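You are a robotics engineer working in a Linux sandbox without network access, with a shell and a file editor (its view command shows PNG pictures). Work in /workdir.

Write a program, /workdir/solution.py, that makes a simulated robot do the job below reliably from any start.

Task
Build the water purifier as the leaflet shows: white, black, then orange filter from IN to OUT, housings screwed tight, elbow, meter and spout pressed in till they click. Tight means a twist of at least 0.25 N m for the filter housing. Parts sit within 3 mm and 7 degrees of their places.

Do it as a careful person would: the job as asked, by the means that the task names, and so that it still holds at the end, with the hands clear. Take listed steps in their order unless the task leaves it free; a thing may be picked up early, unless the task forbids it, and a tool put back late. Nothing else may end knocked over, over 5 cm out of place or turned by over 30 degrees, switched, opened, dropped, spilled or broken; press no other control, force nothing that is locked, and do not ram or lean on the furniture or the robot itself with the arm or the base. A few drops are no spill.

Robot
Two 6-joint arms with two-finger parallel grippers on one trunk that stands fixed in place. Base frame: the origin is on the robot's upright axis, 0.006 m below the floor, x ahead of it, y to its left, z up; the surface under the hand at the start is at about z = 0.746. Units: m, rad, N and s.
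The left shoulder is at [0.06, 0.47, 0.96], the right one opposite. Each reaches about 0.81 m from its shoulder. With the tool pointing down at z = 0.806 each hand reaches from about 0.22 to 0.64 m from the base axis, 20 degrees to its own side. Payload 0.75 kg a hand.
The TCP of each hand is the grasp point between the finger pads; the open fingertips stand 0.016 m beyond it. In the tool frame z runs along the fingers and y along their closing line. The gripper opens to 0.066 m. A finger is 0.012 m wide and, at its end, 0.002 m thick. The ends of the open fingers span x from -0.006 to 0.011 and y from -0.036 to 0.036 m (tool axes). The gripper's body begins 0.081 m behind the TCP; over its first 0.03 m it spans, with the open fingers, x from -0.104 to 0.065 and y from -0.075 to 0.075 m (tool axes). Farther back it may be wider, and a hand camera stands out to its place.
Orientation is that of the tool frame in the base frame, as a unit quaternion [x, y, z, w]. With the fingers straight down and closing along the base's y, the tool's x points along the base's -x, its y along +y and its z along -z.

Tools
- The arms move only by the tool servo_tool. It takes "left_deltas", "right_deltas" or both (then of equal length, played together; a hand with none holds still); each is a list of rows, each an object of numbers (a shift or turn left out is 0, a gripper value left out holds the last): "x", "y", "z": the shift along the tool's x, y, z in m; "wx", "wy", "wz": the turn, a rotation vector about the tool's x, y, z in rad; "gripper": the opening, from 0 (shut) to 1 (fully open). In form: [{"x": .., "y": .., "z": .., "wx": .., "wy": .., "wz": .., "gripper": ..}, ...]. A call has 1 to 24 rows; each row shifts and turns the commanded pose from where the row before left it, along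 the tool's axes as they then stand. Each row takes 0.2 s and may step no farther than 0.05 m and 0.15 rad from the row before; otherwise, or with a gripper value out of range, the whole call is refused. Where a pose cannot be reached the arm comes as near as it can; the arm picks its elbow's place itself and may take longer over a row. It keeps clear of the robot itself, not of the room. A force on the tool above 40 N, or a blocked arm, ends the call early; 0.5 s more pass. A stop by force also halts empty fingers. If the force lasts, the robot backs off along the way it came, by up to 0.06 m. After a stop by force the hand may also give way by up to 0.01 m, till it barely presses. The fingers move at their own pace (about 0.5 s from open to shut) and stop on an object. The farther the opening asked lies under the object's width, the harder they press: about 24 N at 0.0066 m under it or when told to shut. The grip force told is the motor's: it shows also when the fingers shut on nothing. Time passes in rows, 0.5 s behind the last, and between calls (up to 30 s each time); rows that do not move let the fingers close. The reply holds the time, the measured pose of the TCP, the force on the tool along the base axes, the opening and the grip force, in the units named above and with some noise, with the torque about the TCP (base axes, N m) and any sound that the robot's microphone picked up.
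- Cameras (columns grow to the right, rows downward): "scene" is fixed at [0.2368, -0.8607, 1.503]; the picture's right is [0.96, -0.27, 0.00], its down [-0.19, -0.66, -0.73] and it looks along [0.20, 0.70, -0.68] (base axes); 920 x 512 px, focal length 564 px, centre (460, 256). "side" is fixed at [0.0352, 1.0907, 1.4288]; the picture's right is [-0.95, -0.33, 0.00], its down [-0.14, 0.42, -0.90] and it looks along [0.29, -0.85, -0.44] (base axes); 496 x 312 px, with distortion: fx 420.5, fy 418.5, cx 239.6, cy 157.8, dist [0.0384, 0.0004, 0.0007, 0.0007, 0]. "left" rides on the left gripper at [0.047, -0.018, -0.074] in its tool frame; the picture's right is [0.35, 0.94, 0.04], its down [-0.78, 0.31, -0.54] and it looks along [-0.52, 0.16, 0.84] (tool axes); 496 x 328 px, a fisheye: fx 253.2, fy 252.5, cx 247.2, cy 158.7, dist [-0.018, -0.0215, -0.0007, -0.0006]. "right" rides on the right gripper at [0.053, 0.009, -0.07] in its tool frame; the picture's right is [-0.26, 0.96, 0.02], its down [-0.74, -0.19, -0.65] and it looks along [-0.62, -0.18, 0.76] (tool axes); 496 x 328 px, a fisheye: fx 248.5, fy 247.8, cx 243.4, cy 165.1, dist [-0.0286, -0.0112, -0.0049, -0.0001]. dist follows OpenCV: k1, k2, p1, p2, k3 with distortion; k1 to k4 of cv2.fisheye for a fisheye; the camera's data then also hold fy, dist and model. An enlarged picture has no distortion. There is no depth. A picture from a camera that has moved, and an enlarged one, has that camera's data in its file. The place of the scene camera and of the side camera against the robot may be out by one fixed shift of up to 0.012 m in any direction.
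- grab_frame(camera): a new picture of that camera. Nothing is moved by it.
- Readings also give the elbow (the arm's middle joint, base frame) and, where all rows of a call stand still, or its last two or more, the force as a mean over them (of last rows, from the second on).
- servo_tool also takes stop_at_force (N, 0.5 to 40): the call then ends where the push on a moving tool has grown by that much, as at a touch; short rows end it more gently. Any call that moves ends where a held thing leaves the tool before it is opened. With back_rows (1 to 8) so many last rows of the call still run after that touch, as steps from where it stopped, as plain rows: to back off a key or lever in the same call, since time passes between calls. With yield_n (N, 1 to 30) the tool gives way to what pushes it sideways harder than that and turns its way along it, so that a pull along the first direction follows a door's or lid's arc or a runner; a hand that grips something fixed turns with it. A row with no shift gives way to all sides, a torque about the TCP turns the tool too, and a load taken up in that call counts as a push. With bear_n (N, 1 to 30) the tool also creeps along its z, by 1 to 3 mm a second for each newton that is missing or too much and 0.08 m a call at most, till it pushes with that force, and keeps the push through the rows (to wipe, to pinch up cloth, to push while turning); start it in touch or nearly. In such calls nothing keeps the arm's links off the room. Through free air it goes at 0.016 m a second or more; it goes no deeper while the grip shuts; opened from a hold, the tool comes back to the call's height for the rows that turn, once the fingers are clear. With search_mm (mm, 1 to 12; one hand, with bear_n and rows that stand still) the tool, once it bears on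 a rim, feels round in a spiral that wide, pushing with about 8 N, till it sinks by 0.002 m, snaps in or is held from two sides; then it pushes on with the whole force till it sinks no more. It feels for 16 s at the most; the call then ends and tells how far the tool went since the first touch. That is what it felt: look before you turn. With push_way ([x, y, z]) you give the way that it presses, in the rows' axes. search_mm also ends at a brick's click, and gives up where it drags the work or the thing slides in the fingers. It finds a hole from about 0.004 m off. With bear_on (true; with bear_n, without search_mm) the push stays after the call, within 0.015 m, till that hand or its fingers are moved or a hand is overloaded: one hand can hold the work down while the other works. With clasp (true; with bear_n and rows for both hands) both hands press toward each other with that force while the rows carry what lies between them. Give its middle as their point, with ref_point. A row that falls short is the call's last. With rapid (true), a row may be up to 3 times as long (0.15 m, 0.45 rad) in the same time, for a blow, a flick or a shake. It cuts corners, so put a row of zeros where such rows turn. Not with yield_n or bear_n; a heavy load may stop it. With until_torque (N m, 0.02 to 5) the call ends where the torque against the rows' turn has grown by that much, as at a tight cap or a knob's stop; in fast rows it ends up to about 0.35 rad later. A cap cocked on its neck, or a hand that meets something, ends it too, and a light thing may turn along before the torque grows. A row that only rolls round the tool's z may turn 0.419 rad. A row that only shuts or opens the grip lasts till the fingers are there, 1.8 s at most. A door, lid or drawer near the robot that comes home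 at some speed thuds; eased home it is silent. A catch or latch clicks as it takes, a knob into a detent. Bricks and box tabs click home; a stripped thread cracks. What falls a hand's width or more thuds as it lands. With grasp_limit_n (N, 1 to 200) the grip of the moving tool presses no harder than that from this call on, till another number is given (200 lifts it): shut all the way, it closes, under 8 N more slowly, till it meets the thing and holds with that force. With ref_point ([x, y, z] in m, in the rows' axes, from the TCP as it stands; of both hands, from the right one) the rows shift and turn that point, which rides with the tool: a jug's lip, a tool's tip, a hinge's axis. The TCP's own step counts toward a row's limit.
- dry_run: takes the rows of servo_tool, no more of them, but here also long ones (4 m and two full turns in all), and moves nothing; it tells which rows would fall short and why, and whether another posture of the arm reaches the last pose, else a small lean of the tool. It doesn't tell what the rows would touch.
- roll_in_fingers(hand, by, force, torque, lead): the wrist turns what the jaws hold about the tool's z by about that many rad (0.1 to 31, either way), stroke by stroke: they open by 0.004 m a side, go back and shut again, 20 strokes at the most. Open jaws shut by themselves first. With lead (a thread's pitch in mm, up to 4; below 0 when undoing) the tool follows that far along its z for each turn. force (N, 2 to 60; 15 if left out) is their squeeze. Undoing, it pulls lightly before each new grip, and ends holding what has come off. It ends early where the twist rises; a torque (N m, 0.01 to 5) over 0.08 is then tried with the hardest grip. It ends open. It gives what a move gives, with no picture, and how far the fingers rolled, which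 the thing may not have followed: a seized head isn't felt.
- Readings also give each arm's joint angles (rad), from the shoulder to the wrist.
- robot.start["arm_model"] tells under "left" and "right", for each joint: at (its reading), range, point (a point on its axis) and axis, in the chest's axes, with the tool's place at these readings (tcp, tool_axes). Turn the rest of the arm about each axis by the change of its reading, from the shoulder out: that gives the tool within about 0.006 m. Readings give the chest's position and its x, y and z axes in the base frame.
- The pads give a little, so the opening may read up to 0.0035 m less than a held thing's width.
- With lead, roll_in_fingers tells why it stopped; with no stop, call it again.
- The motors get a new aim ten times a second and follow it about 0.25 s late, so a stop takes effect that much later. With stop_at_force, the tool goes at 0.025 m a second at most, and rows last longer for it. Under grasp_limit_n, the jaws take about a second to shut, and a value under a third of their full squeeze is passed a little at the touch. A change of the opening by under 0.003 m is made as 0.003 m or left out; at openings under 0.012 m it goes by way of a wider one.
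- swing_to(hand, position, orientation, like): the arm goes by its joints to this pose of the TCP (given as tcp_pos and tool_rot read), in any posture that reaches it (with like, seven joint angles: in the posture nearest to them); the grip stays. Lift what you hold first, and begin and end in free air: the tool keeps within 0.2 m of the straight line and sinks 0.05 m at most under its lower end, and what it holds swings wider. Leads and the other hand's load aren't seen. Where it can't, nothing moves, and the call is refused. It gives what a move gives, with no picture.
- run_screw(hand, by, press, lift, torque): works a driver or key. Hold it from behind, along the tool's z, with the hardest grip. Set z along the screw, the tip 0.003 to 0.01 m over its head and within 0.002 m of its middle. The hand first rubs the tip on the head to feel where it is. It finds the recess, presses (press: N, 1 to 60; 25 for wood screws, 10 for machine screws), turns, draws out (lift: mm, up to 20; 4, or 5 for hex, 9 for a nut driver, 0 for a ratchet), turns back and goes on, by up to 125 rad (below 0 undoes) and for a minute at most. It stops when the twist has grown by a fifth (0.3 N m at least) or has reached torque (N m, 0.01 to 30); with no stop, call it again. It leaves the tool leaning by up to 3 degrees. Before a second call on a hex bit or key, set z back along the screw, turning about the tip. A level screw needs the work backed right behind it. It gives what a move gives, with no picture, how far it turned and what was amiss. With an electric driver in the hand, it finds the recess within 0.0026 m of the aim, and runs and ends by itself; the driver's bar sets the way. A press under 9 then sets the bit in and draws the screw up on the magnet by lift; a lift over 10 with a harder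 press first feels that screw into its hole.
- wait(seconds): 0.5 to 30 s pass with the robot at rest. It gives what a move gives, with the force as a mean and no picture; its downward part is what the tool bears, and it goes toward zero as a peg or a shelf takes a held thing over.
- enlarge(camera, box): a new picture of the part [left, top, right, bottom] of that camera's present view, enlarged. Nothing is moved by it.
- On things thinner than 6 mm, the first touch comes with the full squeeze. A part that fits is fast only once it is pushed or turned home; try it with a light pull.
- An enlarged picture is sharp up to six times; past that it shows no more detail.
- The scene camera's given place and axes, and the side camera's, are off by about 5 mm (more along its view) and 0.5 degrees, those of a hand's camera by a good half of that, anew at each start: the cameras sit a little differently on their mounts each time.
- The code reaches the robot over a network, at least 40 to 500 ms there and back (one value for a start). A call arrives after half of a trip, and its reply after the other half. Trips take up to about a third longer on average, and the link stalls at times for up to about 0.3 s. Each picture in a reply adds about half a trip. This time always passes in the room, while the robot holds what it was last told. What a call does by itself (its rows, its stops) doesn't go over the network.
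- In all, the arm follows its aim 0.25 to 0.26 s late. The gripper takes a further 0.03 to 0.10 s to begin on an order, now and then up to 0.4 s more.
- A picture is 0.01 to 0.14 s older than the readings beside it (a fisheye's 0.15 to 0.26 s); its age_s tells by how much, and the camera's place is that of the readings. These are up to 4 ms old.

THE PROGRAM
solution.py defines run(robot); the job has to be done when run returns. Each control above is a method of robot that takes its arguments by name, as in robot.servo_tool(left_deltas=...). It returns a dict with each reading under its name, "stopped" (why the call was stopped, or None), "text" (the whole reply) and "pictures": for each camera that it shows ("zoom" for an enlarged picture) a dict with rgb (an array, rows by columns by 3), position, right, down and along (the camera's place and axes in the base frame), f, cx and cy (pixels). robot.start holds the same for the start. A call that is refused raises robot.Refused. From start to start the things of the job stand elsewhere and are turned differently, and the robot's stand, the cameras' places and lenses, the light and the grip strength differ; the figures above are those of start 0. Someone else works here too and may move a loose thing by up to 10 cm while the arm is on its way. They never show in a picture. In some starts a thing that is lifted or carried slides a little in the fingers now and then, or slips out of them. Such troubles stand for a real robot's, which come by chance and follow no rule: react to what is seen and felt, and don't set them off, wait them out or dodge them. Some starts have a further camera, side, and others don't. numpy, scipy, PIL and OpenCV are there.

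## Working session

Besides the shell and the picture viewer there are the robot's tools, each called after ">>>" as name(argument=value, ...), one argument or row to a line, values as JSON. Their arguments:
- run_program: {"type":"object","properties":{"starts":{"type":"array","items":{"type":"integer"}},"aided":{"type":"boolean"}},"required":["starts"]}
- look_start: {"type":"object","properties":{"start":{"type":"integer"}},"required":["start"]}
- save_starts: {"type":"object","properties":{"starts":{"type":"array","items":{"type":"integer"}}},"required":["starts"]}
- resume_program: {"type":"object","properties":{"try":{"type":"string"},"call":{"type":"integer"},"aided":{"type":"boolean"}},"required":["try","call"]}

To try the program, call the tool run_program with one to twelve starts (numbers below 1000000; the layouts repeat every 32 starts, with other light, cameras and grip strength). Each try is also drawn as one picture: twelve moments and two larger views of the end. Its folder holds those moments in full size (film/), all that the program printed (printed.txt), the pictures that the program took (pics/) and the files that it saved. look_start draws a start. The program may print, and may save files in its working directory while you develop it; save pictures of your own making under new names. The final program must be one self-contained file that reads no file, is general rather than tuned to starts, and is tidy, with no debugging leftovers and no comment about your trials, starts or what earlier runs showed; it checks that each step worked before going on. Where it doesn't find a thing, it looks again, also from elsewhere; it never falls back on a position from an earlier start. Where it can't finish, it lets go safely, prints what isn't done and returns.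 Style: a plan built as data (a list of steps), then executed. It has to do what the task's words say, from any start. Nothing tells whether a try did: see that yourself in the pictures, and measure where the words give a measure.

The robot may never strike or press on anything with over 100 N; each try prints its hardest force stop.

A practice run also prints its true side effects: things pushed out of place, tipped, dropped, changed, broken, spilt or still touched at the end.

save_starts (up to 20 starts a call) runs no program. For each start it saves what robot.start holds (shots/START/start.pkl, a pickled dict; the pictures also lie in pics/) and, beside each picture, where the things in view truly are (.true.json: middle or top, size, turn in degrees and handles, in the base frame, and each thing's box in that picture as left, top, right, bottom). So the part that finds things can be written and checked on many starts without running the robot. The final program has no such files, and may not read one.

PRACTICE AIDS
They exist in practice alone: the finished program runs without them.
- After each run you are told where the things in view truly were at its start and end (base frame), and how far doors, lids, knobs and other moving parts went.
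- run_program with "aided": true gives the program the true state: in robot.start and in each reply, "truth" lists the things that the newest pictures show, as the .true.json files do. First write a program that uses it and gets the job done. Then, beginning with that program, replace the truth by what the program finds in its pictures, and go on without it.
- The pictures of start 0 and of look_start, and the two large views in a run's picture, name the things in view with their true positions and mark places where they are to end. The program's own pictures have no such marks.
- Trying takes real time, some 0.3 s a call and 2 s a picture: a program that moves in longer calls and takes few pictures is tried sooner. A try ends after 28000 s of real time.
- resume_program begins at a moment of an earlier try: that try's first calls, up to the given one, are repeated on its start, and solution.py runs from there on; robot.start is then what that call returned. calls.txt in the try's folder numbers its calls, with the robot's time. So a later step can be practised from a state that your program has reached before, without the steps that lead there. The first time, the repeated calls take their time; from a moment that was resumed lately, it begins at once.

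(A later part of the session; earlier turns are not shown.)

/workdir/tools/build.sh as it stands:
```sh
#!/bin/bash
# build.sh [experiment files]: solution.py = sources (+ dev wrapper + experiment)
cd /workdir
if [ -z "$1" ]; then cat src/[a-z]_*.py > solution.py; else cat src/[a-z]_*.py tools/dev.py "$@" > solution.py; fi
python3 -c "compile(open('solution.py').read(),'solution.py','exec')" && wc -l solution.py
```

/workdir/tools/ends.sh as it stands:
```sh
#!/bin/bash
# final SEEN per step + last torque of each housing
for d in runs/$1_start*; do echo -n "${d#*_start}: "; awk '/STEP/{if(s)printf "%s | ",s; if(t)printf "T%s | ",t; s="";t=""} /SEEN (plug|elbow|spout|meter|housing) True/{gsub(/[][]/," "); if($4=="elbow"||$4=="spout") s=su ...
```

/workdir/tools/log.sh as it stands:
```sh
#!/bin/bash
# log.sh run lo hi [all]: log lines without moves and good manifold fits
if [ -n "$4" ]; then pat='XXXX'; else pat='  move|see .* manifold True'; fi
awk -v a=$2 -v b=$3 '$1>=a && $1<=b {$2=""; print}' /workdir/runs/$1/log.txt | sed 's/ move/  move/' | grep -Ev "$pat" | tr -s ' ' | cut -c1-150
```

>>> run_program(
  starts=[109,132,114,115,116,117,118,119],
)

```text
start 109: the program ran to its end; ended at 1807 s after 1179 calls; force stops 0; side effects: none; picture: runs/039_start109/film.png
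truly, at the start (base frame, m): sealing ring middle [0.338, 0.031, 0.757], turned -91.0 degrees; white filter middle [0.579, -0.346, 0.788], turned 134.0 degrees; filter plug middle [0.309, -0.32, 0.749], turned -80.0 degrees; sealing ring middle [0.334, -0.059, 0.757], turned 88.0 degrees; black filter middle [0.532, -0.429, 0.788], turned -44.0 degrees; filter plug middle [0.496, -0.501, 0.749], turned 72.0 degrees; sealing ring middle [0.331, -0.155, 0.757], turned 68.0 degrees; orange filter middle [0.564, -0.125, 0.788], turned 36.0 degrees; filter plug middle [0.469, 0.237, 0.749], turned 69.0 degrees; inlet strainer middle [0.38, -0.33, 0.75], turned 66.0 degrees; flow restrictor middle [0.391, -0.212, 0.75], turned 172.0 degrees; filter housing middle [0.581, -0.013, 0.77], turned -94.0 degrees; filter housing middle [0.576, 0.207, 0.77], turned -99.0 degrees; filter housing middle [0.452, 0.364, 0.77], turned 69.0 degrees; inlet elbow middle [0.448, 0.148, 0.75], turned -88.0 degrees; pressure meter middle [0.615, 0.323, 0.762], turned -8.0 degrees
truly, at the end (base frame, m): sealing ring middle [0.499, 0.034, 0.773], turned -62.0 degrees; white filter middle [0.499, 0.033, 0.834], turned -92.0 degrees; filter plug middle [0.498, 0.032, 0.882], turned -141.0 degrees; sealing ring middle [0.499, -0.057, 0.773], turned 88.0 degrees; black filter middle [0.5, -0.057, 0.834], turned 147.0 degrees; filter plug middle [0.5, -0.058, 0.882], turned -97.0 degrees; sealing ring middle [0.502, -0.146, 0.773], turned 68.0 degrees; orange filter middle [0.502, -0.147, 0.834], turned -54.0 degrees; filter plug middle [0.501, -0.147, 0.882], turned -11.0 degrees; inlet strainer middle [0.42, 0.066, 0.78], turned -135.0 degrees; flow restrictor middle [0.424, -0.184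, 0.78], turned 151.0 degrees; filter housing middle [0.502, -0.147, 0.837], turned 11.0 degrees; filter housing middle [0.498, 0.033, 0.837], turned -180.0 degrees; filter housing middle [0.5, -0.057, 0.837], turned 152.0 degrees; inlet elbow middle [0.42, 0.074, 0.817], turned -89.0 degrees; pressure meter middle [0.421, -0.013, 0.794], turned 10.0 degrees
DONE 
calls 1179 pics 300 sim 1806s cpu 129s mem 280MB

start 132: the program ran to its end; ended at 1668 s after 1135 calls; force stops 0; side effects: none; picture: runs/039_start132/film.png
truly, at the start (base frame, m): sealing ring middle [0.3, -0.055, 0.753], turned 102.0 degrees; white filter middle [0.503, -0.623, 0.784], turned -110.0 degrees; filter plug middle [0.498, -0.489, 0.745], turned 161.0 degrees; sealing ring middle [0.314, -0.149, 0.753], turned -103.0 degrees; black filter middle [0.42, -0.418, 0.784], turned -172.0 degrees; filter plug middle [0.245, -0.23, 0.745], turned 74.0 degrees; sealing ring middle [0.329, -0.234, 0.753], turned 95.0 degrees; orange filter middle [0.537, -0.334, 0.784], turned -136.0 degrees; filter plug middle [0.347, -0.323, 0.745], turned -168.0 degrees; inlet strainer middle [0.249, 0.06, 0.746], turned -166.0 degrees; flow restrictor middle [0.324, -0.511, 0.746], turned 4.0 degrees; filter housing middle [0.568, 0.115, 0.766], turned 127.0 degrees; filter housing middle [0.363, 0.386, 0.766], turned -84.0 degrees; filter housing middle [0.43, 0.106, 0.766], turned 130.0 degrees; inlet elbow middle [0.322, 0.251, 0.747], turned 156.0 degrees; pressure meter middle [0.258, 0.293, 0.758], turned 50.0 degrees
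truly, at the end (base frame, m): sealing ring middle [0.502, -0.216, 0.769], turned -119.0 degrees; white filter middle [0.487, -0.037, 0.83], turned 109.0 degrees; filter plug middle [0.487, -0.037, 0.878], turned -1.0 degrees; sealing ring middle [0.487, -0.038, 0.769], turned 75.0 degrees; black filter middle [0.494, -0.127, 0.83], turned -17.0 degrees; filter plug middle [0.502, -0.216, 0.879], turned 59.0 degrees; sealing ring middle [0.494, -0.127, 0.769], turned -44.0 degrees; orange filter middle [0.502, -0.216, 0.83], turned -43.0 degrees; filter plug middle [0.495, -0.126, 0.879], turned 28.0 degrees; inlet strainer middle [0.406, -0.009, 0.776], turned 98.0 degrees; flow restrictor middle [0.427, -0.258, 0.776], turned -180.0 degrees; filter housing middle [0.502, -0.216, 0.833], turned -46.0 degrees; filter housing middle [0.494, -0.127, 0.833], turned 114.0 degrees; filter housing middle [0.487, -0.037, 0.833], turned 95.0 degrees; inlet elbow middle [0.405, -0.002, 0.813], turned -84.0 degrees; pressure meter middle [0.413, -0.089, 0.79], turned 145.0 degrees
DONE 482:housing slid in fingers
calls 1135 pics 288 sim 1667s cpu 117s mem 283MB

start 114: the program ran to its end; ended at 2012 s after 1247 calls; force stops 0; side effects: none; picture: runs/039_start114/film.png
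truly, at the start (base frame, m): sealing ring middle [0.362, -0.056, 0.758], turned 81.0 degrees; white filter middle [0.499, -0.304, 0.789], turned 64.0 degrees; filter plug middle [0.607, -0.15, 0.75], turned 36.0 degrees; sealing ring middle [0.344, -0.148, 0.758], turned 78.0 degrees; black filter middle [0.339, -0.426, 0.789], turned -169.0 degrees; filter plug middle [0.5, -0.477, 0.75], turned -167.0 degrees; sealing ring middle [0.323, -0.232, 0.758], turned 77.0 degrees; orange filter middle [0.601, -0.495, 0.789], turned -92.0 degrees; filter plug middle [0.612, -0.3, 0.75], turned 155.0 degrees; inlet strainer middle [0.333, 0.37, 0.751], turned 91.0 degrees; flow restrictor middle [0.443, -0.29, 0.751], turned 139.0 degrees; filter housing middle [0.642, 0.121, 0.771], turned 32.0 degrees; filter housing middle [0.711, 0.368, 0.771], turned 38.0 degrees; filter housing middle [0.525, 0.157, 0.771], turned -121.0 degrees; inlet elbow middle [0.375, 0.143, 0.751], turned 134.0 degrees; pressure meter middle [0.605, 0.315, 0.763], turned -7.0 degrees
truly, at the end (base frame, m): sealing ring middle [0.533, 0.043, 0.774], turned 103.0 degrees; white filter middle [0.533, 0.043, 0.835], turned 128.0 degrees; filter plug middle [0.515, -0.136, 0.884], turned -31.0 degrees; sealing ring middle [0.515, -0.136, 0.774], turned 79.0 degrees; black filter middle [0.524, -0.047, 0.835], turned 87.0 degrees; filter plug middle [0.533, 0.043, 0.884], turned 166.0 degrees; sealing ring middle [0.524, -0.046, 0.774], turned 78.0 degrees; orange filter middle [0.515, -0.136, 0.835], turned 92.0 degrees; filter plug middle [0.524, -0.046, 0.884], turned 110.0 degrees; inlet strainer middle [0.46, 0.085, 0.781], turned -46.0 degrees; flow restrictor middle [0.434, -0.163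, 0.781], turned -132.0 degrees; filter housing middle [0.515, -0.136, 0.838], turned 33.0 degrees; filter housing middle [0.524, -0.047, 0.838], turned 153.0 degrees; filter housing middle [0.533, 0.043, 0.838], turned 105.0 degrees; inlet elbow middle [0.46, 0.093, 0.818], turned -96.0 degrees; pressure meter middle [0.451, 0.006, 0.795], turned 44.0 degrees
DONE 
calls 1247 pics 287 sim 2011s cpu 166s mem 278MB

start 115: the program ran to its end; ended at 1700 s after 1218 calls; force stops 0; side effects: none; picture: runs/039_start115/film.png
truly, at the start (base frame, m): sealing ring middle [0.357, -0.04, 0.763], turned -69.0 degrees; white filter middle [0.664, -0.489, 0.794], turned 132.0 degrees; filter plug middle [0.414, -0.088, 0.755], turned 174.0 degrees; sealing ring middle [0.352, -0.132, 0.763], turned -95.0 degrees; black filter middle [0.62, -0.322, 0.794], turned -152.0 degrees; filter plug middle [0.603, -0.168, 0.755], turned -136.0 degrees; sealing ring middle [0.348, -0.223, 0.763], turned 86.0 degrees; orange filter middle [0.408, -0.454, 0.794], turned -108.0 degrees; filter plug middle [0.445, -0.527, 0.755], turned -63.0 degrees; inlet strainer middle [0.487, -0.381, 0.756], turned 95.0 degrees; flow restrictor middle [0.561, -0.613, 0.756], turned -18.0 degrees; filter housing middle [0.395, 0.369, 0.776], turned -156.0 degrees; filter housing middle [0.614, 0.104, 0.776], turned 54.0 degrees; filter housing middle [0.503, 0.144, 0.776], turned 103.0 degrees; inlet elbow middle [0.555, 0.255, 0.756], turned -108.0 degrees; pressure meter middle [0.395, 0.167, 0.774], turned 92.0 degrees
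truly, at the end (base frame, m): sealing ring middle [0.54, -0.24, 0.779], turned -164.0 degrees; white filter middle [0.554, -0.061, 0.84], turned -131.0 degrees; filter plug middle [0.539, -0.24, 0.889], turned -70.0 degrees; sealing ring middle [0.548, -0.151, 0.779], turned -118.0 degrees; black filter middle [0.547, -0.151, 0.84], turned -35.0 degrees; sealing ring middle [0.555, -0.061, 0.779], turned -78.0 degrees; orange filter middle [0.54, -0.24, 0.84], turned 8.0 degrees; inlet strainer middle [0.479, -0.019, 0.786], turned -79.0 degrees; filter housing middle [0.547, -0.151, 0.843], turned 136.0 degrees; filter housing middle [0.54, -0.24, 0.843], turned -63.0 degrees; filter housing middle [0.554, -0.061, 0.843], turned 85.0 degrees; inlet elbow middle [0.48, -0.013, 0.823], turned -94.0 degrees; pressure meter middle [0.473, -0.099, 0.8], turned -162.0 degrees; outlet spout middle [0.436, -0.267, 0.855], turned -94.0 degrees
DONE 328:plug is not where it was
calls 1218 pics 294 sim 1699s cpu 124s mem 268MB

start 116: the program ran to its end; ended at 1873 s after 1257 calls; force stops 0; side effects: none; picture: runs/039_start116/film.png
truly, at the start (base frame, m): sealing ring middle [0.33, 0.11, 0.758], turned 95.0 degrees; white filter middle [0.565, -0.193, 0.789], turned 88.0 degrees; filter plug middle [0.591, 0.014, 0.75], turned 24.0 degrees; sealing ring middle [0.343, 0.021, 0.758], turned 103.0 degrees; black filter middle [0.633, -0.121, 0.789], turned 38.0 degrees; filter plug middle [0.617, 0.113, 0.75], turned -27.0 degrees; sealing ring middle [0.356, -0.067, 0.758], turned -78.0 degrees; orange filter middle [0.585, -0.306, 0.789], turned 113.0 degrees; filter plug middle [0.7, -0.242, 0.75], turned -13.0 degrees; inlet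 strainer middle [0.452, -0.214, 0.75], turned 120.0 degrees; flow restrictor middle [0.407, -0.441, 0.75], turned 84.0 degrees; filter housing middle [0.368, 0.455, 0.771], turned 97.0 degrees; filter housing middle [0.531, 0.231, 0.771], turned 25.0 degrees; filter housing middle [0.42, 0.3, 0.771], turned -131.0 degrees; inlet elbow middle [0.582, 0.496, 0.751], turned 175.0 degrees; pressure meter middle [0.601, 0.34, 0.762], turned 20.0 degrees
truly, at the end (base frame, m): sealing ring middle [0.51, 0.014, 0.774], turned 23.0 degrees; white filter middle [0.5, 0.103, 0.835], turned 57.0 degrees; filter plug middle [0.499, 0.103, 0.883], turned 93.0 degrees; sealing ring middle [0.5, 0.102, 0.774], turned 99.0 degrees; black filter middle [0.51, 0.014, 0.835], turned 3.0 degrees; filter plug middle [0.52, -0.076, 0.884], turned 80.0 degrees; sealing ring middle [0.521, -0.076, 0.774], turned -82.0 degrees; orange filter middle [0.52, -0.076, 0.835], turned -159.0 degrees; filter plug middle [0.51, 0.014, 0.883], turned 22.0 degrees; inlet strainer middle [0.419, 0.129, 0.78], turned -170.0 degrees; flow restrictor middle [0.447, -0.12, 0.78], turned -91.0 degrees; filter housing middle [0.5, 0.103, 0.838], turned 177.0 degrees; filter housing middle [0.521, -0.076, 0.838], turned 126.0 degrees; filter housing middle [0.51, 0.014, 0.838], turned 115.0 degrees; inlet elbow middle [0.417, 0.136, 0.818], turned -83.0 degrees; pressure meter middle [0.427, 0.049, 0.794], turned 48.0 degrees
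DONE 
calls 1257 pics 304 sim 1873s cpu 192s mem 280MB

start 117: the program ran to its end; ended at 2016 s after 1207 calls; force stops 0; side effects: none; picture: runs/039_start117/film.png
truly, at the start (base frame, m): sealing ring middle [0.313, 0.008, 0.762], turned -63.0 degrees; white filter middle [0.795, -0.259, 0.793], turned 159.0 degrees; filter plug middle [0.458, -0.256, 0.754], turned -93.0 degrees; sealing ring middle [0.325, -0.08, 0.762], turned 96.0 degrees; black filter middle [0.757, -0.346, 0.793], turned -55.0 degrees; filter plug middle [0.632, -0.153, 0.754], turned 88.0 degrees; sealing ring middle [0.336, -0.17, 0.762], turned -65.0 degrees; orange filter middle [0.356, -0.387, 0.793], turned 151.0 degrees; filter plug middle [0.585, -0.298, 0.754], turned 93.0 degrees; inlet strainer middle [0.383, -0.043, 0.754], turned 110.0 degrees; flow restrictor middle [0.605, -0.094, 0.754], turned -118.0 degrees; filter housing middle [0.426, 0.257, 0.775], turned -95.0 degrees; filter housing middle [0.455, 0.404, 0.775], turned 72.0 degrees; filter housing middle [0.646, 0.266, 0.775], turned -171.0 degrees; inlet elbow middle [0.367, 0.135, 0.755], turned 67.0 degrees; pressure meter middle [0.364, 0.337, 0.766], turned 116.0 degrees
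truly, at the end (base frame, m): sealing ring middle [0.513, 0.049, 0.778], turned -109.0 degrees; white filter middle [0.512, 0.048, 0.839], turned -136.0 degrees; filter plug middle [0.521, -0.04, 0.887], turned -106.0 degrees; sealing ring middle [0.527, -0.131, 0.778], turned -138.0 degrees; black filter middle [0.52, -0.041, 0.839], turned -89.0 degrees; filter plug middle [0.527, -0.131, 0.887], turned 135.0 degrees; sealing ring middle [0.519, -0.042, 0.778], turned 117.0 degrees; orange filter middle [0.527, -0.131, 0.839], turned 141.0 degrees; filter plug middle [0.511, 0.047, 0.887], turned 98.0 degrees; inlet strainer middle [0.432, 0.077, 0.784], turned -159.0 degrees; flow restrictor middle [0.452, -0.172, 0.784], turned 55.0 degrees; filter housing middle [0.52, -0.042, 0.842], turned 155.0 degrees; filter housing middle [0.512, 0.048, 0.842], turned -174.0 degrees; filter housing middle [0.527, -0.131, 0.842], turned -137.0 degrees; inlet elbow middle [0.431, 0.084, 0.822], turned -85.0 degrees; pressure meter middle [0.438, -0.003, 0.798], turned -87.0 degrees
DONE 
calls 1207 pics 287 sim 2015s cpu 113s mem 295MB

start 118: the program ran to its end; ended at 1913 s after 1266 calls; force stops 0; side effects: none; picture: runs/039_start118/film.png
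truly, at the start (base frame, m): sealing ring middle [0.326, -0.133, 0.758], turned -69.0 degrees; white filter middle [0.634, -0.369, 0.789], turned -86.0 degrees; filter plug middle [0.349, -0.558, 0.75], turned -87.0 degrees; sealing ring middle [0.329, -0.223, 0.758], turned 92.0 degrees; black filter middle [0.347, -0.463, 0.789], turned -43.0 degrees; filter plug middle [0.592, -0.31, 0.75], turned -17.0 degrees; sealing ring middle [0.332, -0.312, 0.758], turned 92.0 degrees; orange filter middle [0.552, -0.741, 0.789], turned 59.0 degrees; filter plug middle [0.516, -0.444, 0.75], turned -120.0 degrees; inlet strainer middle [0.524, 0.165, 0.751], turned -147.0 degrees; flow restrictor middle [0.304, -0.55, 0.751], turned 96.0 degrees; filter housing middle [0.618, 0.036, 0.771], turned -109.0 degrees; filter housing middle [0.609, 0.219, 0.771], turned -160.0 degrees; filter housing middle [0.447, 0.074, 0.771], turned 92.0 degrees; inlet elbow middle [0.505, 0.024, 0.751], turned 18.0 degrees; pressure meter middle [0.59, -0.181, 0.763], turned 133.0 degrees
truly, at the end (base frame, m): sealing ring middle [0.522, -0.33, 0.774], turned -8.0 degrees; white filter middle [0.523, -0.149, 0.835], turned 32.0 degrees; filter plug middle [0.523, -0.239, 0.883], turned -177.0 degrees; sealing ring middle [0.523, -0.149, 0.774], turned -90.0 degrees; black filter middle [0.523, -0.239, 0.835], turned 116.0 degrees; filter plug middle [0.523, -0.329, 0.884], turned 73.0 degrees; sealing ring middle [0.522, -0.238, 0.774], turned -180.0 degrees; orange filter middle [0.522, -0.329, 0.835], turned 58.0 degrees; filter plug middle [0.523, -0.148, 0.883], turned 15.0 degrees; inlet strainer middle [0.444, -0.114, 0.781], turned -103.0 degrees; flow restrictor middle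 [0.444, -0.364, 0.781], turned -87.0 degrees; filter housing middle [0.522, -0.329, 0.838], turned -164.0 degrees; filter housing middle [0.522, -0.149, 0.838], turned 73.0 degrees; filter housing middle [0.522, -0.239, 0.838], turned 138.0 degrees; inlet elbow middle [0.444, -0.107, 0.818], turned -89.0 degrees; pressure meter middle [0.444, -0.194, 0.795], turned 103.0 degrees
DONE 1192:spout did not go down into its place
calls 1266 pics 330 sim 1912s cpu 138s mem 267MB

start 119: the program ran to its end; ended at 2157 s after 1309 calls; force stops 0; side effects: none; picture: runs/039_start119/film.png
truly, at the start (base frame, m): sealing ring middle [0.342, 0.241, 0.759], turned -59.0 degrees; white filter middle [0.637, -0.255, 0.79], turned 170.0 degrees; filter plug middle [0.723, -0.191, 0.751], turned -103.0 degrees; sealing ring middle [0.361, 0.153, 0.759], turned 102.0 degrees; black filter middle [0.416, -0.261, 0.79], turned -165.0 degrees; filter plug middle [0.575, -0.149, 0.751], turned 45.0 degrees; sealing ring middle [0.38, 0.067, 0.759], turned -78.0 degrees; orange filter middle [0.502, -0.269, 0.79], turned -144.0 degrees; filter plug middle [0.429, -0.073, 0.751], turned -80.0 degrees; inlet strainer middle [0.512, -0.177, 0.751], turned 98.0 degrees; flow restrictor middle [0.469, 0.338, 0.751], turned 96.0 degrees; filter housing middle [0.53, 0.41, 0.772], turned 100.0 degrees; filter housing middle [0.645, 0.169, 0.772], turned 55.0 degrees; filter housing middle [0.544, 0.563, 0.772], turned -127.0 degrees; inlet elbow middle [0.433, 0.567, 0.752], turned -50.0 degrees; pressure meter middle [0.547, 0.307, 0.756], turned 70.0 degrees
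truly, at the end (base frame, m): sealing ring middle [0.545, 0.128, 0.775], turned -135.0 degrees; white filter middle [0.538, 0.218, 0.836], turned -56.0 degrees; filter plug middle [0.553, 0.037, 0.884], turned -85.0 degrees; sealing ring middle [0.538, 0.217, 0.775], turned -175.0 degrees; black filter middle [0.546, 0.127, 0.836], turned -20.0 degrees; filter plug middle [0.546, 0.128, 0.884], turned 170.0 degrees; sealing ring middle [0.552, 0.038, 0.775], turned -153.0 degrees; orange filter middle [0.553, 0.038, 0.836], turned -8.0 degrees; filter plug middle [0.539, 0.217, 0.884], turned 15.0 degrees; inlet strainer middle [0.458, 0.247, 0.781], turned -88.0 degrees; flow restrictor middle [0.478, -0.003, 0.781], turned -140.0 degrees; filter housing middle [0.538, 0.218, 0.839], turned 85.0 degrees; filter housing middle [0.546, 0.128, 0.839], turned -7.0 degrees; filter housing middle [0.553, 0.038, 0.839], turned -165.0 degrees; inlet elbow middle [0.457, 0.253, 0.819], turned -85.0 degrees; pressure meter middle [0.464, 0.166, 0.795], turned 23.0 degrees
DONE 
calls 1309 pics 313 sim 2156s cpu 115s mem 287MB
```

```bash
cd /workdir; tools/ends.sh 039; tools/log.sh 039_start132 462 500 | cut -c1-130; echo; tools/log.sh 039_start118 1170 1215 all | grep -v "see .* manifold" | cut -c1-130
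```

```text
109: p102.7 | p102.6 | p102.7 | h5.1 | T0.91 | h4.9 | T0.58 | h4.9 | T0.87 | el 21.3 y89.8 | m2.8 | sp 21.1 y-179.6 | 
114: p103.8 | p103.6 | p103.2 | h5. | T0.97 | h4.8 | T0.72 | h5.4 | T0.86 | el 21.1 y89.7 | sp 21.3 y-179.4 | m2.6 | sp 20. y-174.3 | 
115: p-29.7 | p102.9 | p102.8 | p102.8 | h5.2 | T0.87 | h5.1 | T0.74 | h4.8 | T0.64 | el 21. y90.3 | m2.8 | sp 20.6 y-179.1 | 
116: p-29.4 | p102.6 | p103.2 | p104. | h5.2 | T0.99 | h4.9 | T0.84 | h4.9 | T0.92 | el 21. y90. | sp 23.3 y179.4 | m2.8 | sp 20.8 y-179.2 | 
117: p102.8 | p103.2 | p102.5 | h5. | T0.65 | h5.1 | T0.68 | h5. | T0.98 | el 21.1 y89.9 | m2.8 | sp 20.8 y-176. | 
118: m-30.1 | p102.8 | p102.9 | p103.1 | h4.8 | T0.7 | h4.8 | T0.73 | h4.9 | T0.52 | el 21. y90.2 | m2.8 | sp 21. y-178.3 | 
119: h-29.9 | p102.9 | p102.7 | p102.8 | h5. | T0.9 | h4.9 | T1.12 | h5. | T0.53 | el 21.1 y90.4 | m2.8 | sp 20.6 y-178. | 
132: p102.5 | p103.8 | p103.5 | h5.1 | T0.78 | h4.8 | T0.9 | h5.2 | T0.58 | el 20.9 y91.1 | m2.7 | sp 20.4 y175.6 | 
465 see left housing True e0.95 c0.84 s0.93 [-4.8 -0.3 -2.3 -0.1 0.1 -0.1]
467 see left housing True e0.94 c0.66 s0.87 [ 0.1 0.2 -0.4 -0.1 -0. 0.1]
471 CLOSED housing op 58.2 of 58.6 [ 0.6 -0.3 -0.1 0.1 0. 0.2]
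475 see left housing True e0.93 c0.66 s0.70 [ 0.5 -0.2 -1.1 0.4 0. 0.2]
475 INHAND housing [ 0.3 0. 0.4 -0.2 -0.4 -0. ]
475 LEG housing 2.7 0.0s left held tilt 30>60 w59 from [365.1 384.2 801.9] to [ 0. 0. 11.] yaw -40 True
478 at [ -0.3 -0.5 131.8 0.1 0. -40. ]
480 see scene housing True e0.89 c0.89 s0.80 [10.9 1.3 -0.3 -1.7 4.3 -2.9]
481 see side housing True e0.95 c0.85 s0.82 [ 0.2 0.2 -0.2 -0. 0.1 -0.1]
482 see left housing True e0.90 c0.88 s0.75 [-0.1 -0.2 -1.1 0.2 0.1 -0.1]
482 INHAND housing [ 0.4 -0. 0.4 -0.1 5.4 -0.1]
482 TROUBLE the housing slid in the fingers
482 LEG housing 3.1 0.0s left held tilt 60>55 w59 from [ 495.9 -133.1 960.9] to [ 0. 0. 11.] yaw -70 True
484 at [ -0.2 0.4 124.6 0.4 -0.5 -69.9]
486 see scene housing True e0.94 c0.91 s0.87 [ 1. -0.4 3.4 -0.3 -0.4 -0.7]
487 see side housing True e0.92 c0.85 s0.84 [ 0.1 0.5 -0.1 0.1 -0. -0.2]
488 see left housing True e0.85 c0.82 s0.75 [ 0.2 -0.1 -0.8 0.4 -0. 0.1]
488 INHAND housing [ 0.4 -0. -0. 0.1 0.2 -0. ]
489 at [ 1.8 1. 124.9 -0. -0.5 -69.8]
490 at [ -1.4 -1.2 124.2 0.1 -0.1 -70.1]
491 at [ -1.6 -0.7 121.5 0.2 -0.1 -70.1]
492 at [ 0.8 -0. 33.6 -0.2 0.4 -69.8]
494 see scene housing True e0.92 c0.91 s0.87 [ 0.2 0.2 3.1 -0.2 -0.4 -0.6]
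495 see side housing True e0.86 c0.98 s0.73 [-0.1 -0.1 -1.2 0. 0.2 0.1]
496 see left housing True e0.89 c0.77 s0.75 [ 0.3 0.3 -0.4 0.3 0. 0.2]
496 INHAND housing [ 0.1 0. 0. -0. 0. 0.2]
497 at [ 0.9 0.2 24.8 -0. 0.1 -69.9]
498 at [ 1.5 0.4 21.9 -0.3 -0.1 -69.9]
499 at [ 1.4 0.6 19.4 -0.2 -0.1 -69.6]
500 at [ 0.6 -0.3 15.7 -0.2 -0. -70.2]

1170 move right 1 err [-0.7 0.1 -7.1 -0.1 0.3 -0. ] F [ 4.5 2.3 -21.6] T [0.09, -0.38, 0.01] op 10.5 push 0
1170 at [ -79.1 -125.3 23. 0.3 0.1 -173.6]
1171 move right 1 err [-0.8 -0.1 -8.4 -0.1 0.5 0.1] F [ 5.3 2.6 -22.3] T [0.09, -0.4, 0.01] op 10.5 push 0
1171 at [ -79.2 -125.5 23.6 0.5 0.1 -173.5]
1172 move right 1 err [-0.5 -0. 0.5 0. 0.1 -0. ] F [ 9.5 2. -2.6] T [-0.1, 0.32, 0.05] op 10.5 push 0
1172 at [ -78.7 -125.4 23.1 0.1 -0. -173.6]
1173 move right 1 err [-1.1 0. -7.7 0. 0.7 0.2] F [ 7.3 3.2 -24. ] T [0.01, -0.39, 0.01] op 10.5 push -6
1173 at [ -79.7 -125.3 24.9 0.7 -0. -173.4]
1174 move right 1 err [-1. 0.1 0.5 -0.1 0. 0.2] F [ 9.4 2.5 -4.2] T [0.04, 0.34, -0.06] op 10.5 push 0
1174 at [ -79. -125.3 24.4 0. 0.1 -173.4]
1175 move right 1 err [-1.7 0.4 -5.3 -0.1 0.7 -0. ] F [ 4.7 1.2 -25. ] T [0.02, -0.37, 0.04] op 10.5 push -12
1175 at [ -80.2 -125.1 28.6 0.7 0.1 -173.6]
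1176 move right 1 err [-2. 0.3 -5.1 -0.1 0.6 0.5] F [ 4.8 2.5 -24.5] T [0.21, -0.37, 0.06] op 10.5 push -12
1176 at [ -79.8 -125.3 32.5 0.6 0.1 -173.1]
1177 SOUND pop
1177 move right 1 err [ 5.8 0.5 10.3 0.6 -1.6 0.3] F [ 0.4 0.5 -7.2] T [0.07, -0.19, -0.02] op 10.5 push -12
1177 at [ -70.2 -124.6 51.7 -1.6 -0.6 -173.4]
1178 move right 1 err [ 0.7 -1. 0.9 -0.1 -0.1 -0.1] F [-0.5 -0.3 -6.2] T [0.12, -0.18, -0.08] op 10.5
1178 at [ -77.3 -126.4 57. -0.1 0.1 -173.7]
1179 see right spout True e0.61 c0.70 s0.79 [-1.3 -3. -1.4 1.1 0.4 -0.2]
1179 INHAND spout [-2.4 0.1 0.5 0.7 0.4 -0.4]
1179 LEG spout 2.1 0.0s right held tilt 0>1 w12 from [ 409.8 -369.2 882.6] to [ -78. -125. 24.] yaw 180 True
1180 move right 4 err [-0.3 -0.2 -1.7 -0.1 0.4 0.3] F [-8.9 -2.2 0.3] T [0.11, -0.11, -0.03] op 10.5
1181 move right 1 err [ 0.9 0.6 -0.7 0. -0.1 0.4] F [ 1. -0.1 3.9] T [-0.12, 0.17, 0.05] op 10.5
1181 at [ -77.1 -124.4 49.3 -0.1 -0. -179.6]
1183 see scene spout False e0.34 c0.70 s0.52 [ 1.1 3.1 0.2 -2. 0.9 -2.2]
1184 see side spout True e0.65 c0.70 s0.57 [ 2.6 -3.5 1.1 1.3 0.2 -1.6]
1185 see right spout True e0.52 c0.70 s0.72 [ 0.2 -0.5 1.1 0.6 0. 1. ]
1185 INHAND spout [ 1.7 -0.4 -2.5 0.2 -1.6 0.4]
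1186 move right 1 err [ 1.5 -0.4 0.3 0.1 -0.3 -0.1] F [-7.2 -2.3 1.1] T [-0.03, -0.25, -0.02] op 10.5
1186 at [ -76.3 -125.3 46.3 -0.3 -0.1 179.9]
1187 move right 1 err [ 1. 0.2 0.1 0.1 -0.1 -0.1] F [ 2.9 -0.2 3.4] T [-0.03, 0.19, -0.02] op 10.5
1187 at [ -76.9 -124.7 43.1 -0.1 -0.1 179.9]
1188 move right 1 err [ 0.6 -0. 0.8 0.1 -0.2 -0.1] F [2.8 0.6 5. ] T [-0.04, 0.17, -0.03] op 10.5
1188 at [ -77.3 -124.9 40.8 -0.2 -0.1 179.9]
1189 move right 1 err [ 0.3 0.1 0.2 0. 0. -0.1] F [0.9 0.3 3.2] T [0.02, 0.15, -0.04] op 10.5 push 0
1189 at [ -77.7 -124.9 36.9 0. -0. 179.9]
1190 move right 1 err [ 0.9 0.6 3.1 0.1 -0.2 0. ] F [ 2.4 -0.7 11.9] T [-0.06, 0.35, 0.0] op 10.5 push 0
1190 at [ -77. -124.3 36. -0.2 -0.1 -180. ]
1191 move right 1 err [ 1.2 0.7 1.8 -0. -0.3 0.1] F [-0.8 -0.6 13.7] T [0.1, -0.07, -0.03] op 10.5 push 6
1191 at [ -76.8 -124.4 35.8 -0.3 0. -179.9]
1192 move right 1 err [-0.4 0.2 0.1 0.1 0. 0.1] F [3.4 1.3 8.9] T [-0.04, 0.18, -0.02] op 10.5 push 0
1192 at [ -78.5 -124.7 35.9 0. -0.1 -179.9]
1192 TROUBLE the spout did not go down into its place
1192 LEG spout 2.8 0.0s right held tilt 2>2 w12 from [ 411.1 -365. 861.9] to [ -78. -125. 24.] yaw 180 True
1193 move right 1 err [-0.4 -0.1 0.6 0.2 -0.3 -0. ] F [ 0.8 0.2 -6.9] T [0.07, -0.2, -0.06] op 10.5 push 0
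1193 at [ -78.7 -124.7 45.4 -0.2 -0.3 -179.9]
1194 move right 1 err [-0.4 0.3 0.8 0.1 -0.1 -0.2] F [ 0.2 -1.1 -6.7] T [0.06, -0.2, -0.02] op 10.5 push 0
1194 at [ -78.7 -124.3 55.2 -0.1 -0.2 179.9]
1195 move right 2 err [-1.1 0.7 0.2 -0.1 0.1 -0.1] F [ 0.7 0.3 -6.5] T [0.14, -0.19, -0.05] op 10.5
1195 at [ -79.6 -124. 70.1 0.1 -0.1 -180. ]
1196 see right spout True e0.77 c0.70 s0.84 [-1.8 -9.1 12.3 1. -1.7 -0.3]
1196 INHAND spout [ 0.5 0.1 15. -1.1 1.5 0.8]
1197 move right 3 err [-1.2 0.5 0.7 0.2 0.1 -0. ] F [10.2 3.5 -3. ] T [-0.14, 0.17, 0.02] op 10.5
1198 move right 1 err [-1.4 -0.9 -1.4 -0.1 0.1 -0. ] F [-0.4 0.4 2. ] T [0.0, -0.1, 0.04] op 10.5
1198 at [ -79.5 -126. 48.6 0.1 0.1 180. ]
1200 see scene spout True e0.94 c0.70 s0.57 [-1.9 -1.4 0.4 0.3 -1.4 -0.3]
1201 see side spout True e0.84 c0.70 s0.68 [-0.3 -0.4 -0.1 0.2 1.3 -0. ]
1202 see right spout True e0.79 c0.70 s0.83 [-0.4 0. 0.1 -0.4 -0.7 0.5]
1202 INHAND spout [ 0.8 -0. -1.1 0.2 -1.1 0.4]
1203 move right 1 err [-0.8 -0.9 -0.7 -0.1 -0.1 -0.1] F [-9.4 -1.6 -1. ] T [0.01, -0.21, -0.03] op 10.5
1203 at [ -78.8 -125.9 45.2 -0.1 0.1 179.9]
1204 move right 1 err [-0.9 -0.3 -0.5 -0.1 0.3 0.1] F [-7.6 -2.2 0.7] T [-0.1, 0.2, 0.07] op 10.5
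1204 at [ -79.2 -125.4 42.5 0.3 0.1 -179.9]
1205 move right 1 err [ 0.5 0.4 -0.4 0.1 -0.2 -0. ] F [1.7 0.2 3.7] T [-0.14, 0.21, 0.08] op 10.5
1205 at [ -77.3 -124.6 39.6 -0.2 -0.1 180. ]
1206 move right 1 err [ 0. 0.6 0.8 0.1 -0.2 0. ] F [1. 0. 6.4] T [-0.13, 0.29, 0.0] op 10.5 push 0
1206 at [ -77.8 -124.3 36.4 -0.2 -0.1 -180. ]
1207 move right 1 err [ 0.1 0.4 0.1 0.1 -0.2 0. ] F [0.7 0.4 3.3] T [-0.16, 0.23, 0.11] op 10.5 push 0
1207 at [ -77.7 -124.5 32.5 -0.2 -0.1 -180. ]
1208 move right 1 err [ 0.2 0.5 0.2 0.1 -0.2 0.3] F [1.4 1.4 4.2] T [-0.15, 0.2, 0.04] op 10.5 push 0
1208 at [ -77.6 -124.4 28.7 -0.2 -0.1 -179.7]
1209 move right 1 err [-0.5 0.2 -0.9 0.1 -0.1 0.2] F [-1.4 -0.6 0.5] T [0.06, -0.2, -0.01] op 10.5 push 0
1209 at [ -78.5 -124.7 23.8 -0.1 -0.1 -179.8]
1210 move right 1 err [ 0.6 -0.2 1.1 0. -0.1 -0.2] F [-10. -2.7 4. ] T [0.08, 0.04, -0.03] op 10.5 push 0
1210 at [ -77.4 -125.2 22.1 -0.1 -0. 179.8]
1211 move right 1 err [0.7 0.1 1. 0. 0. 0.2] F [-0.2 0. 5.3] T [-0.11, 0.04, 0.03] op 10.5 push 0
1211 at [ -77.4 -124.9 22. 0. -0. -179.8]
1213 move right 1 err [ 0.9 1.2 2.3 0.1 -0.3 0.2] F [ 0.8 -0.3 -6.4] T [0.08, -0.22, 0.01] op 25.4 push 0
1214 move right 1 err [-0.1 1.6 1.8 0. -0.3 0.1] F [-0.6 1. -6.3] T [0.09, -0.2, -0.02] op 25.4 push 0
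1215 move right 6 err [-0.6 0.2 2. -0. -0.3 0.1] F [ 0.1 -0.3 -6.2] T [0.15, -0.17, -0.07] op 25.4 push 0
```

View /workdir/runs/039_start115/film.png

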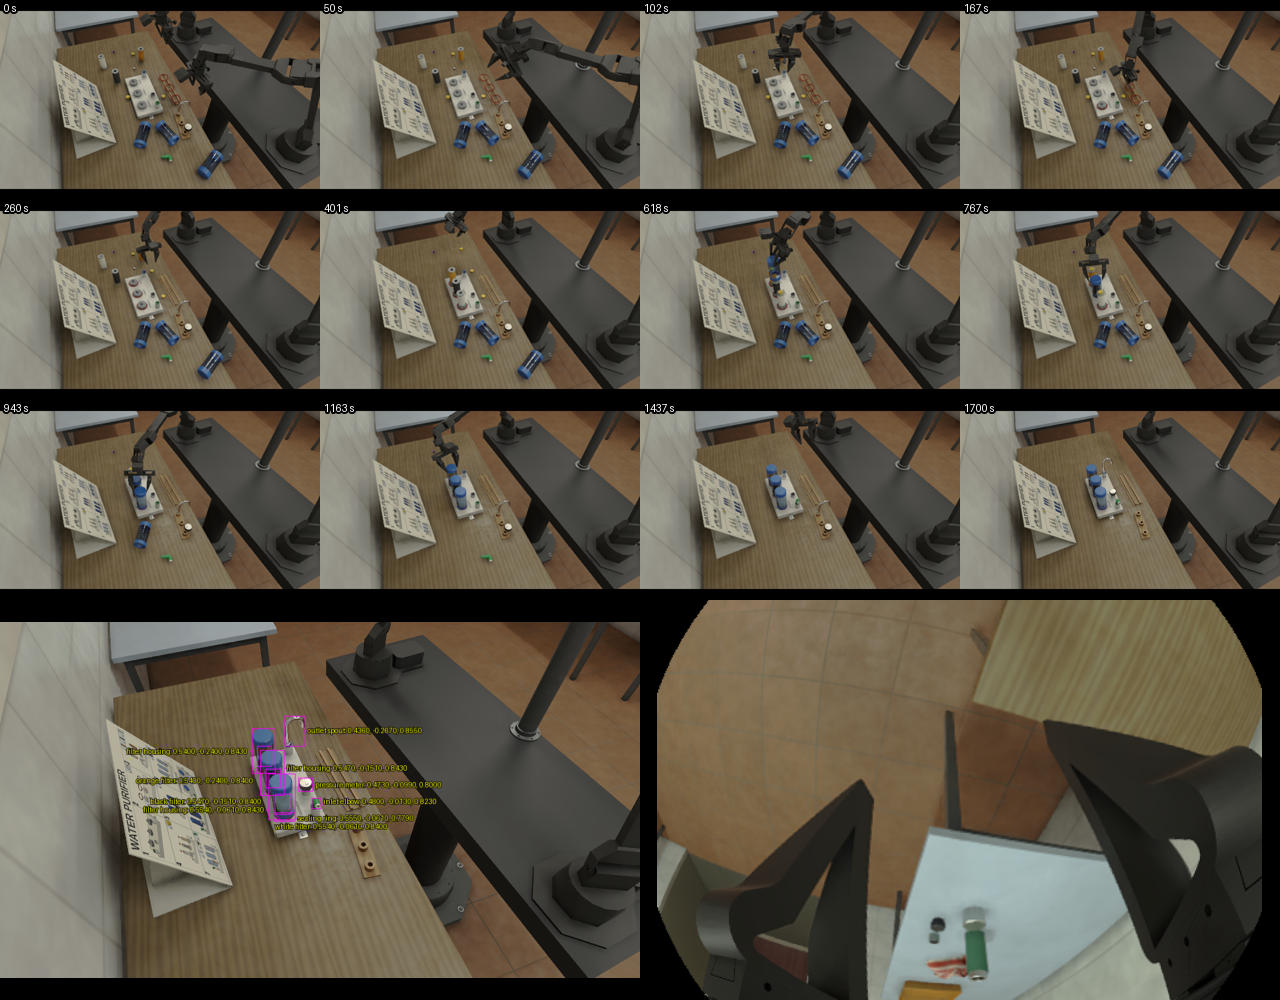

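```bash
cd /workdir && tools/build.sh && wc -l solution.py && awk 'length>120' solution.py | wc -l && (python -m pyflakes solution.py 2>/dev/null || echo nopyflakes) && sed -n 1,260p solution.py
```

```text
2725 solution.py
2725 solution.py
0
nopyflakes
"""Builds the water purifier as its leaflet shows.

Known shapes are fitted to the edges in the pictures. One Kalman filter holds where the parts, the cameras and the
hands truly are, so that each grasp and each insertion is steered by what the hand's own camera sees.
"""
import contextlib
import functools
import itertools
from collections import namedtuple

import cv2
import numpy as np
from scipy.sparse.csgraph import dijkstra
from scipy.spatial import ConvexHull
from scipy.spatial.transform import Rotation

cv2.setNumThreads(1)

MM = 1e-3
DEG = np.pi / 180
X, Y, Z = np.eye(3)
HANDS = ("left", "right")


class Trouble(Exception):
    """A step did not work; it may be tried again."""


class OutOfReach(Trouble):
    """No hand can do what is asked, as things stand."""


# ---------------------------------------------------------------------------------------------------- geometry

def unit(v):
    v = np.asarray(v, float)
    return v / (np.linalg.norm(v, axis=-1, keepdims=True) + 1e-12)


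def norm(v):
    return float(np.linalg.norm(v))


def cross(a, b):
    return a[..., [1, 2, 0]] * b[..., [2, 0, 1]] - a[..., [2, 0, 1]] * b[..., [1, 2, 0]]


def skew(v):
    return np.array([[0, -v[2], v[1]], [v[2], 0, -v[0]], [-v[1], v[0], 0]])


def turn(vector):
    """Rotation matrix of a rotation vector."""
    return cv2.Rodrigues(np.asarray(vector, float))[0]


def turn_vector(matrix):
    return Rotation.from_matrix(matrix).as_rotvec()


def turn_onto(a, b):
    """The smallest rotation that takes direction a to direction b."""
    axis = cross(a, b)
    if norm(axis) < 1e-9:
        return np.eye(3) if a @ b > 0 else turn(np.pi * across(a)[0])
    return turn(unit(axis) * np.arctan2(norm(axis), a @ b))


def across(axis):
    """Two unit vectors square to the axis and to each other."""
    u = unit(cross(Y if abs(axis[1]) < 0.9 else X, axis))
    return u, cross(axis, u)


def ring_of(centre, radius, axis, count):
    u, v = across(axis)
    angles = np.linspace(0, 2 * np.pi, count, endpoint=False)[:, None]
    return centre + radius * (np.cos(angles) * u + np.sin(angles) * v)


def angle_between(a, b):
    return float(np.arctan2(norm(cross(a, b)), a @ b))


def pose(position=(0, 0, 0), rotation=np.eye(3)):
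    matrix = np.eye(4)
    matrix[:3, :3], matrix[:3, 3] = rotation, position
    return matrix


def inverse(frame):
    return pose(-frame[:3, :3].T @ frame[:3, 3], frame[:3, :3].T)


def apply(frame, points):
    return points @ frame[:3, :3].T + frame[:3, 3]


def shifted(frame, shift):
    return pose(frame[:3, 3] + shift, frame[:3, :3])


def nudged(frame, twist, pivot=None):
    """The frame shifted by twist[:3] and turned by twist[3:] about the pivot, which is its origin by default."""
    pivot = frame[:3, 3] if pivot is None else pivot
    rotation = turn(twist[3:])
    return pose(pivot + twist[:3] + rotation @ (frame[:3, 3] - pivot), rotation @ frame[:3, :3])


def twist_between(a, b):
    return np.r_[b[:3, 3] - a[:3, 3], turn_vector(b[:3, :3] @ a[:3, :3].T)]


def lever(offset):
    """Takes a twist about one point to the same twist about a point that lies so far from it."""
    matrix = np.eye(6)
    matrix[:3, 3:] = -skew(offset)
    return matrix


def yaw_of(direction):
    return float(np.arctan2(direction[1], direction[0]))


def ramp(value, low, high):
    return np.clip((value - low) / (high - low), 0, 1)


# ------------------------------------------------------------------------------------------------------ shapes

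# log(red / green), log(blue / green), the leeway of each, and the range of log(brightness)
COLOURS = {
    "any": (0.0, 0.0, 99, 99, 0.0, 9.0),
    "white": (0.03, -0.08, 0.17, 0.18, 4.7, 9.0),
    "grey": (0.02, -0.04, 0.14, 0.15, 4.45, 5.45),
    "black": (0.06, -0.08, 0.18, 0.18, 0.0, 4.15),
    "red": (0.72, -0.18, 0.24, 0.17, 4.2, 9.0),
    "orange": (0.36, -0.85, 0.22, 0.38, 3.7, 4.9),
    "brass": (0.38, -1.25, 0.22, 0.6, 3.6, 9.0),
    "yellow": (0.17, -1.0, 0.2, 0.42, 4.45, 9.0),
    "green": (-0.56, -0.43, 0.36, 0.26, 3.7, 9.0),
    "blue": (-0.42, 0.3, 0.33, 0.24, 3.8, 9.0),
    "purple": (0.38, 0.42, 0.3, 0.35, 3.8, 9.0),
    "wood": (0.13, -0.42, 0.17, 0.25, 4.4, 9.0),
}
COLOUR_NAMES = list(COLOURS)
COLOUR_TABLE = np.array(list(COLOURS.values()), np.float32)


class Shape:
    """The form of a thing, given in mm: its edges, its solids and spots of its colours. A top-lit thing shows its
    colour only where it faces up; elsewhere it mirrors the table or lies in its own shade."""

    def __init__(self, spacing=2.0, top_lit=False):
        self.spacing, self.top_lit = spacing, top_lit
        self.edges = np.zeros((0, 9))
        self.spots = np.zeros((0, 4))
        self.rods = np.zeros((0, 7))
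        self.hulls = []
        self.colour = "any"

    def _add_edges(self, points, tangents, radius, pitch):
        extras = np.tile((radius * MM, pitch * MM, COLOUR_NAMES.index(self.colour)), (len(points), 1))
        self.edges = np.vstack([self.edges, np.c_[points * MM, unit(tangents), extras]])

    def _count(self, length, least=1):
        return max(least, int(length / self.spacing + 0.4321))

    def path(self, points, radius=0.0):
        """A sharp edge through the points or, with a radius, both outlines of a tube round them."""
        points = np.asarray(points, float)
        steps = np.diff(points, axis=0)
        for side in (radius, -radius) if radius else (0.0,):
            self._add_edges(points[:-1] + steps / 2, steps, side, np.linalg.norm(steps, axis=1).mean())

    def line(self, a, b, radius=0.0):
        self.path(np.linspace(a, b, self._count(norm(np.subtract(a, b))) + 1), radius)

    def loop(self, corners, radius=0.0):
        for a, b in zip(corners, np.roll(corners, 1, axis=0)):
            self.line(a, b, radius)

    def circle(self, centre, radius, axis=Z, thickness=0.0):
        count = self._count(2 * np.pi * radius, 20)
        points = ring_of(centre, radius, axis, count)
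        for side in (thickness, -thickness) if thickness else (0.0,):
            self._add_edges(points, cross(axis, points - centre), side, 2 * np.pi * radius / count)

    def rod(self, a, b, radius):
        self.rods = np.vstack([self.rods, np.r_[a, b, radius] * MM])

    def hull(self, corners):
        corners = np.asarray(corners, float) * MM
        self.hulls.append((corners, np.unique(ConvexHull(corners).equations.round(7), axis=0)))

    def paint(self, points):
        points = np.asarray(points, float) * MM
        if self.colour != "any":
            self.spots = np.vstack([self.spots, np.c_[points, np.full(len(points), COLOUR_NAMES.index(self.colour))]])

    def drum(self, radius, low, high, at=(0, 0, 0), axis=Z, rims=(True, True), painted=True):
        """A cylinder from low to high along the axis."""
        a, b = np.add(at, low * axis), np.add(at, high * axis)
        self.rod(a, b, radius)
        self.line(a, b, radius)
        for end, sharp in zip((a, b), rims):
            if sharp:
                self.circle(end, radius, axis)
        if painted:
            for share in (0.5,) if high - low < 30 else (0.2, 0.5, 0.8):
                self.paint(ring_of(a + share * (b - a), radius, axis, 10))

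    def face(self, radius, height, depth, at=(0, 0, 0), axis=Z, painted=0.6):
        """The round face that a chamfer of this depth leaves; it is painted at that share of its radius."""
        centre = np.add(at, height * axis)
        self.rod(centre - depth * axis, centre, radius)
        self.circle(centre, radius, axis)
        if painted:
            self.paint(ring_of(centre, painted * radius, axis, 6))

    def block(self, x, y, z):
        self.hull(list(itertools.product(x, y, z)))
        outline = [(x[0], y[0]), (x[1], y[0]), (x[1], y[1]), (x[0], y[1])]
        for height in z:
            self.loop([(*corner, height) for corner in outline])

    def pipe(self, points, radius):
        self.path(points, radius)
        for a, b in zip(points[:-1:2], points[2::2]):
            self.rod(a, b, radius - 0.3)

    def bounds(self):
        """The middle and the radius of a ball that holds the shape."""
        points = np.vstack([self.edges[:, :3], self.rods[:, :3], self.rods[:, 3:6]] + [h[0] for h in self.hulls])
        pads = np.zeros(len(points))
        pads[:len(self.edges) + 2 * len(self.rods)] = np.r_[np.abs(self.edges[:, 6]), np.tile(self.rods[:, 6], 2)]
        middle = (points.min(0) + points.max(0)) / 2
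        return middle, float((np.linalg.norm(points - middle, axis=1) + pads).max())

    def skin(self):
        """Points all over the round solids."""
        return np.vstack([ring_of(centre, rod[6], unit(rod[3:6] - rod[:3]), 12 if rod[6] > 4 * MM else 4)
                          for rod in self.rods
                          for centre in np.linspace(rod[:3], rod[3:6], 2 + int(norm(rod[3:6] - rod[:3]) / 0.02))])

    def spot_normals(self):
        spots, ways = self.spots[:, :3], 1.5 * MM * np.eye(3)
        return unit(np.stack([self.distance(spots + way) - self.distance(spots - way) for way in ways], 1))

    def chief_colour(self):
        return np.bincount(self.spots[:, 3].astype(int), minlength=1).argmax()

    def hides(self, points, eye, margin=-0.35 * MM):
        """Which points the solids hide from the eye, all in the shape's frame."""
        rays = eye - points
        hidden = np.zeros(len(points), bool)
```

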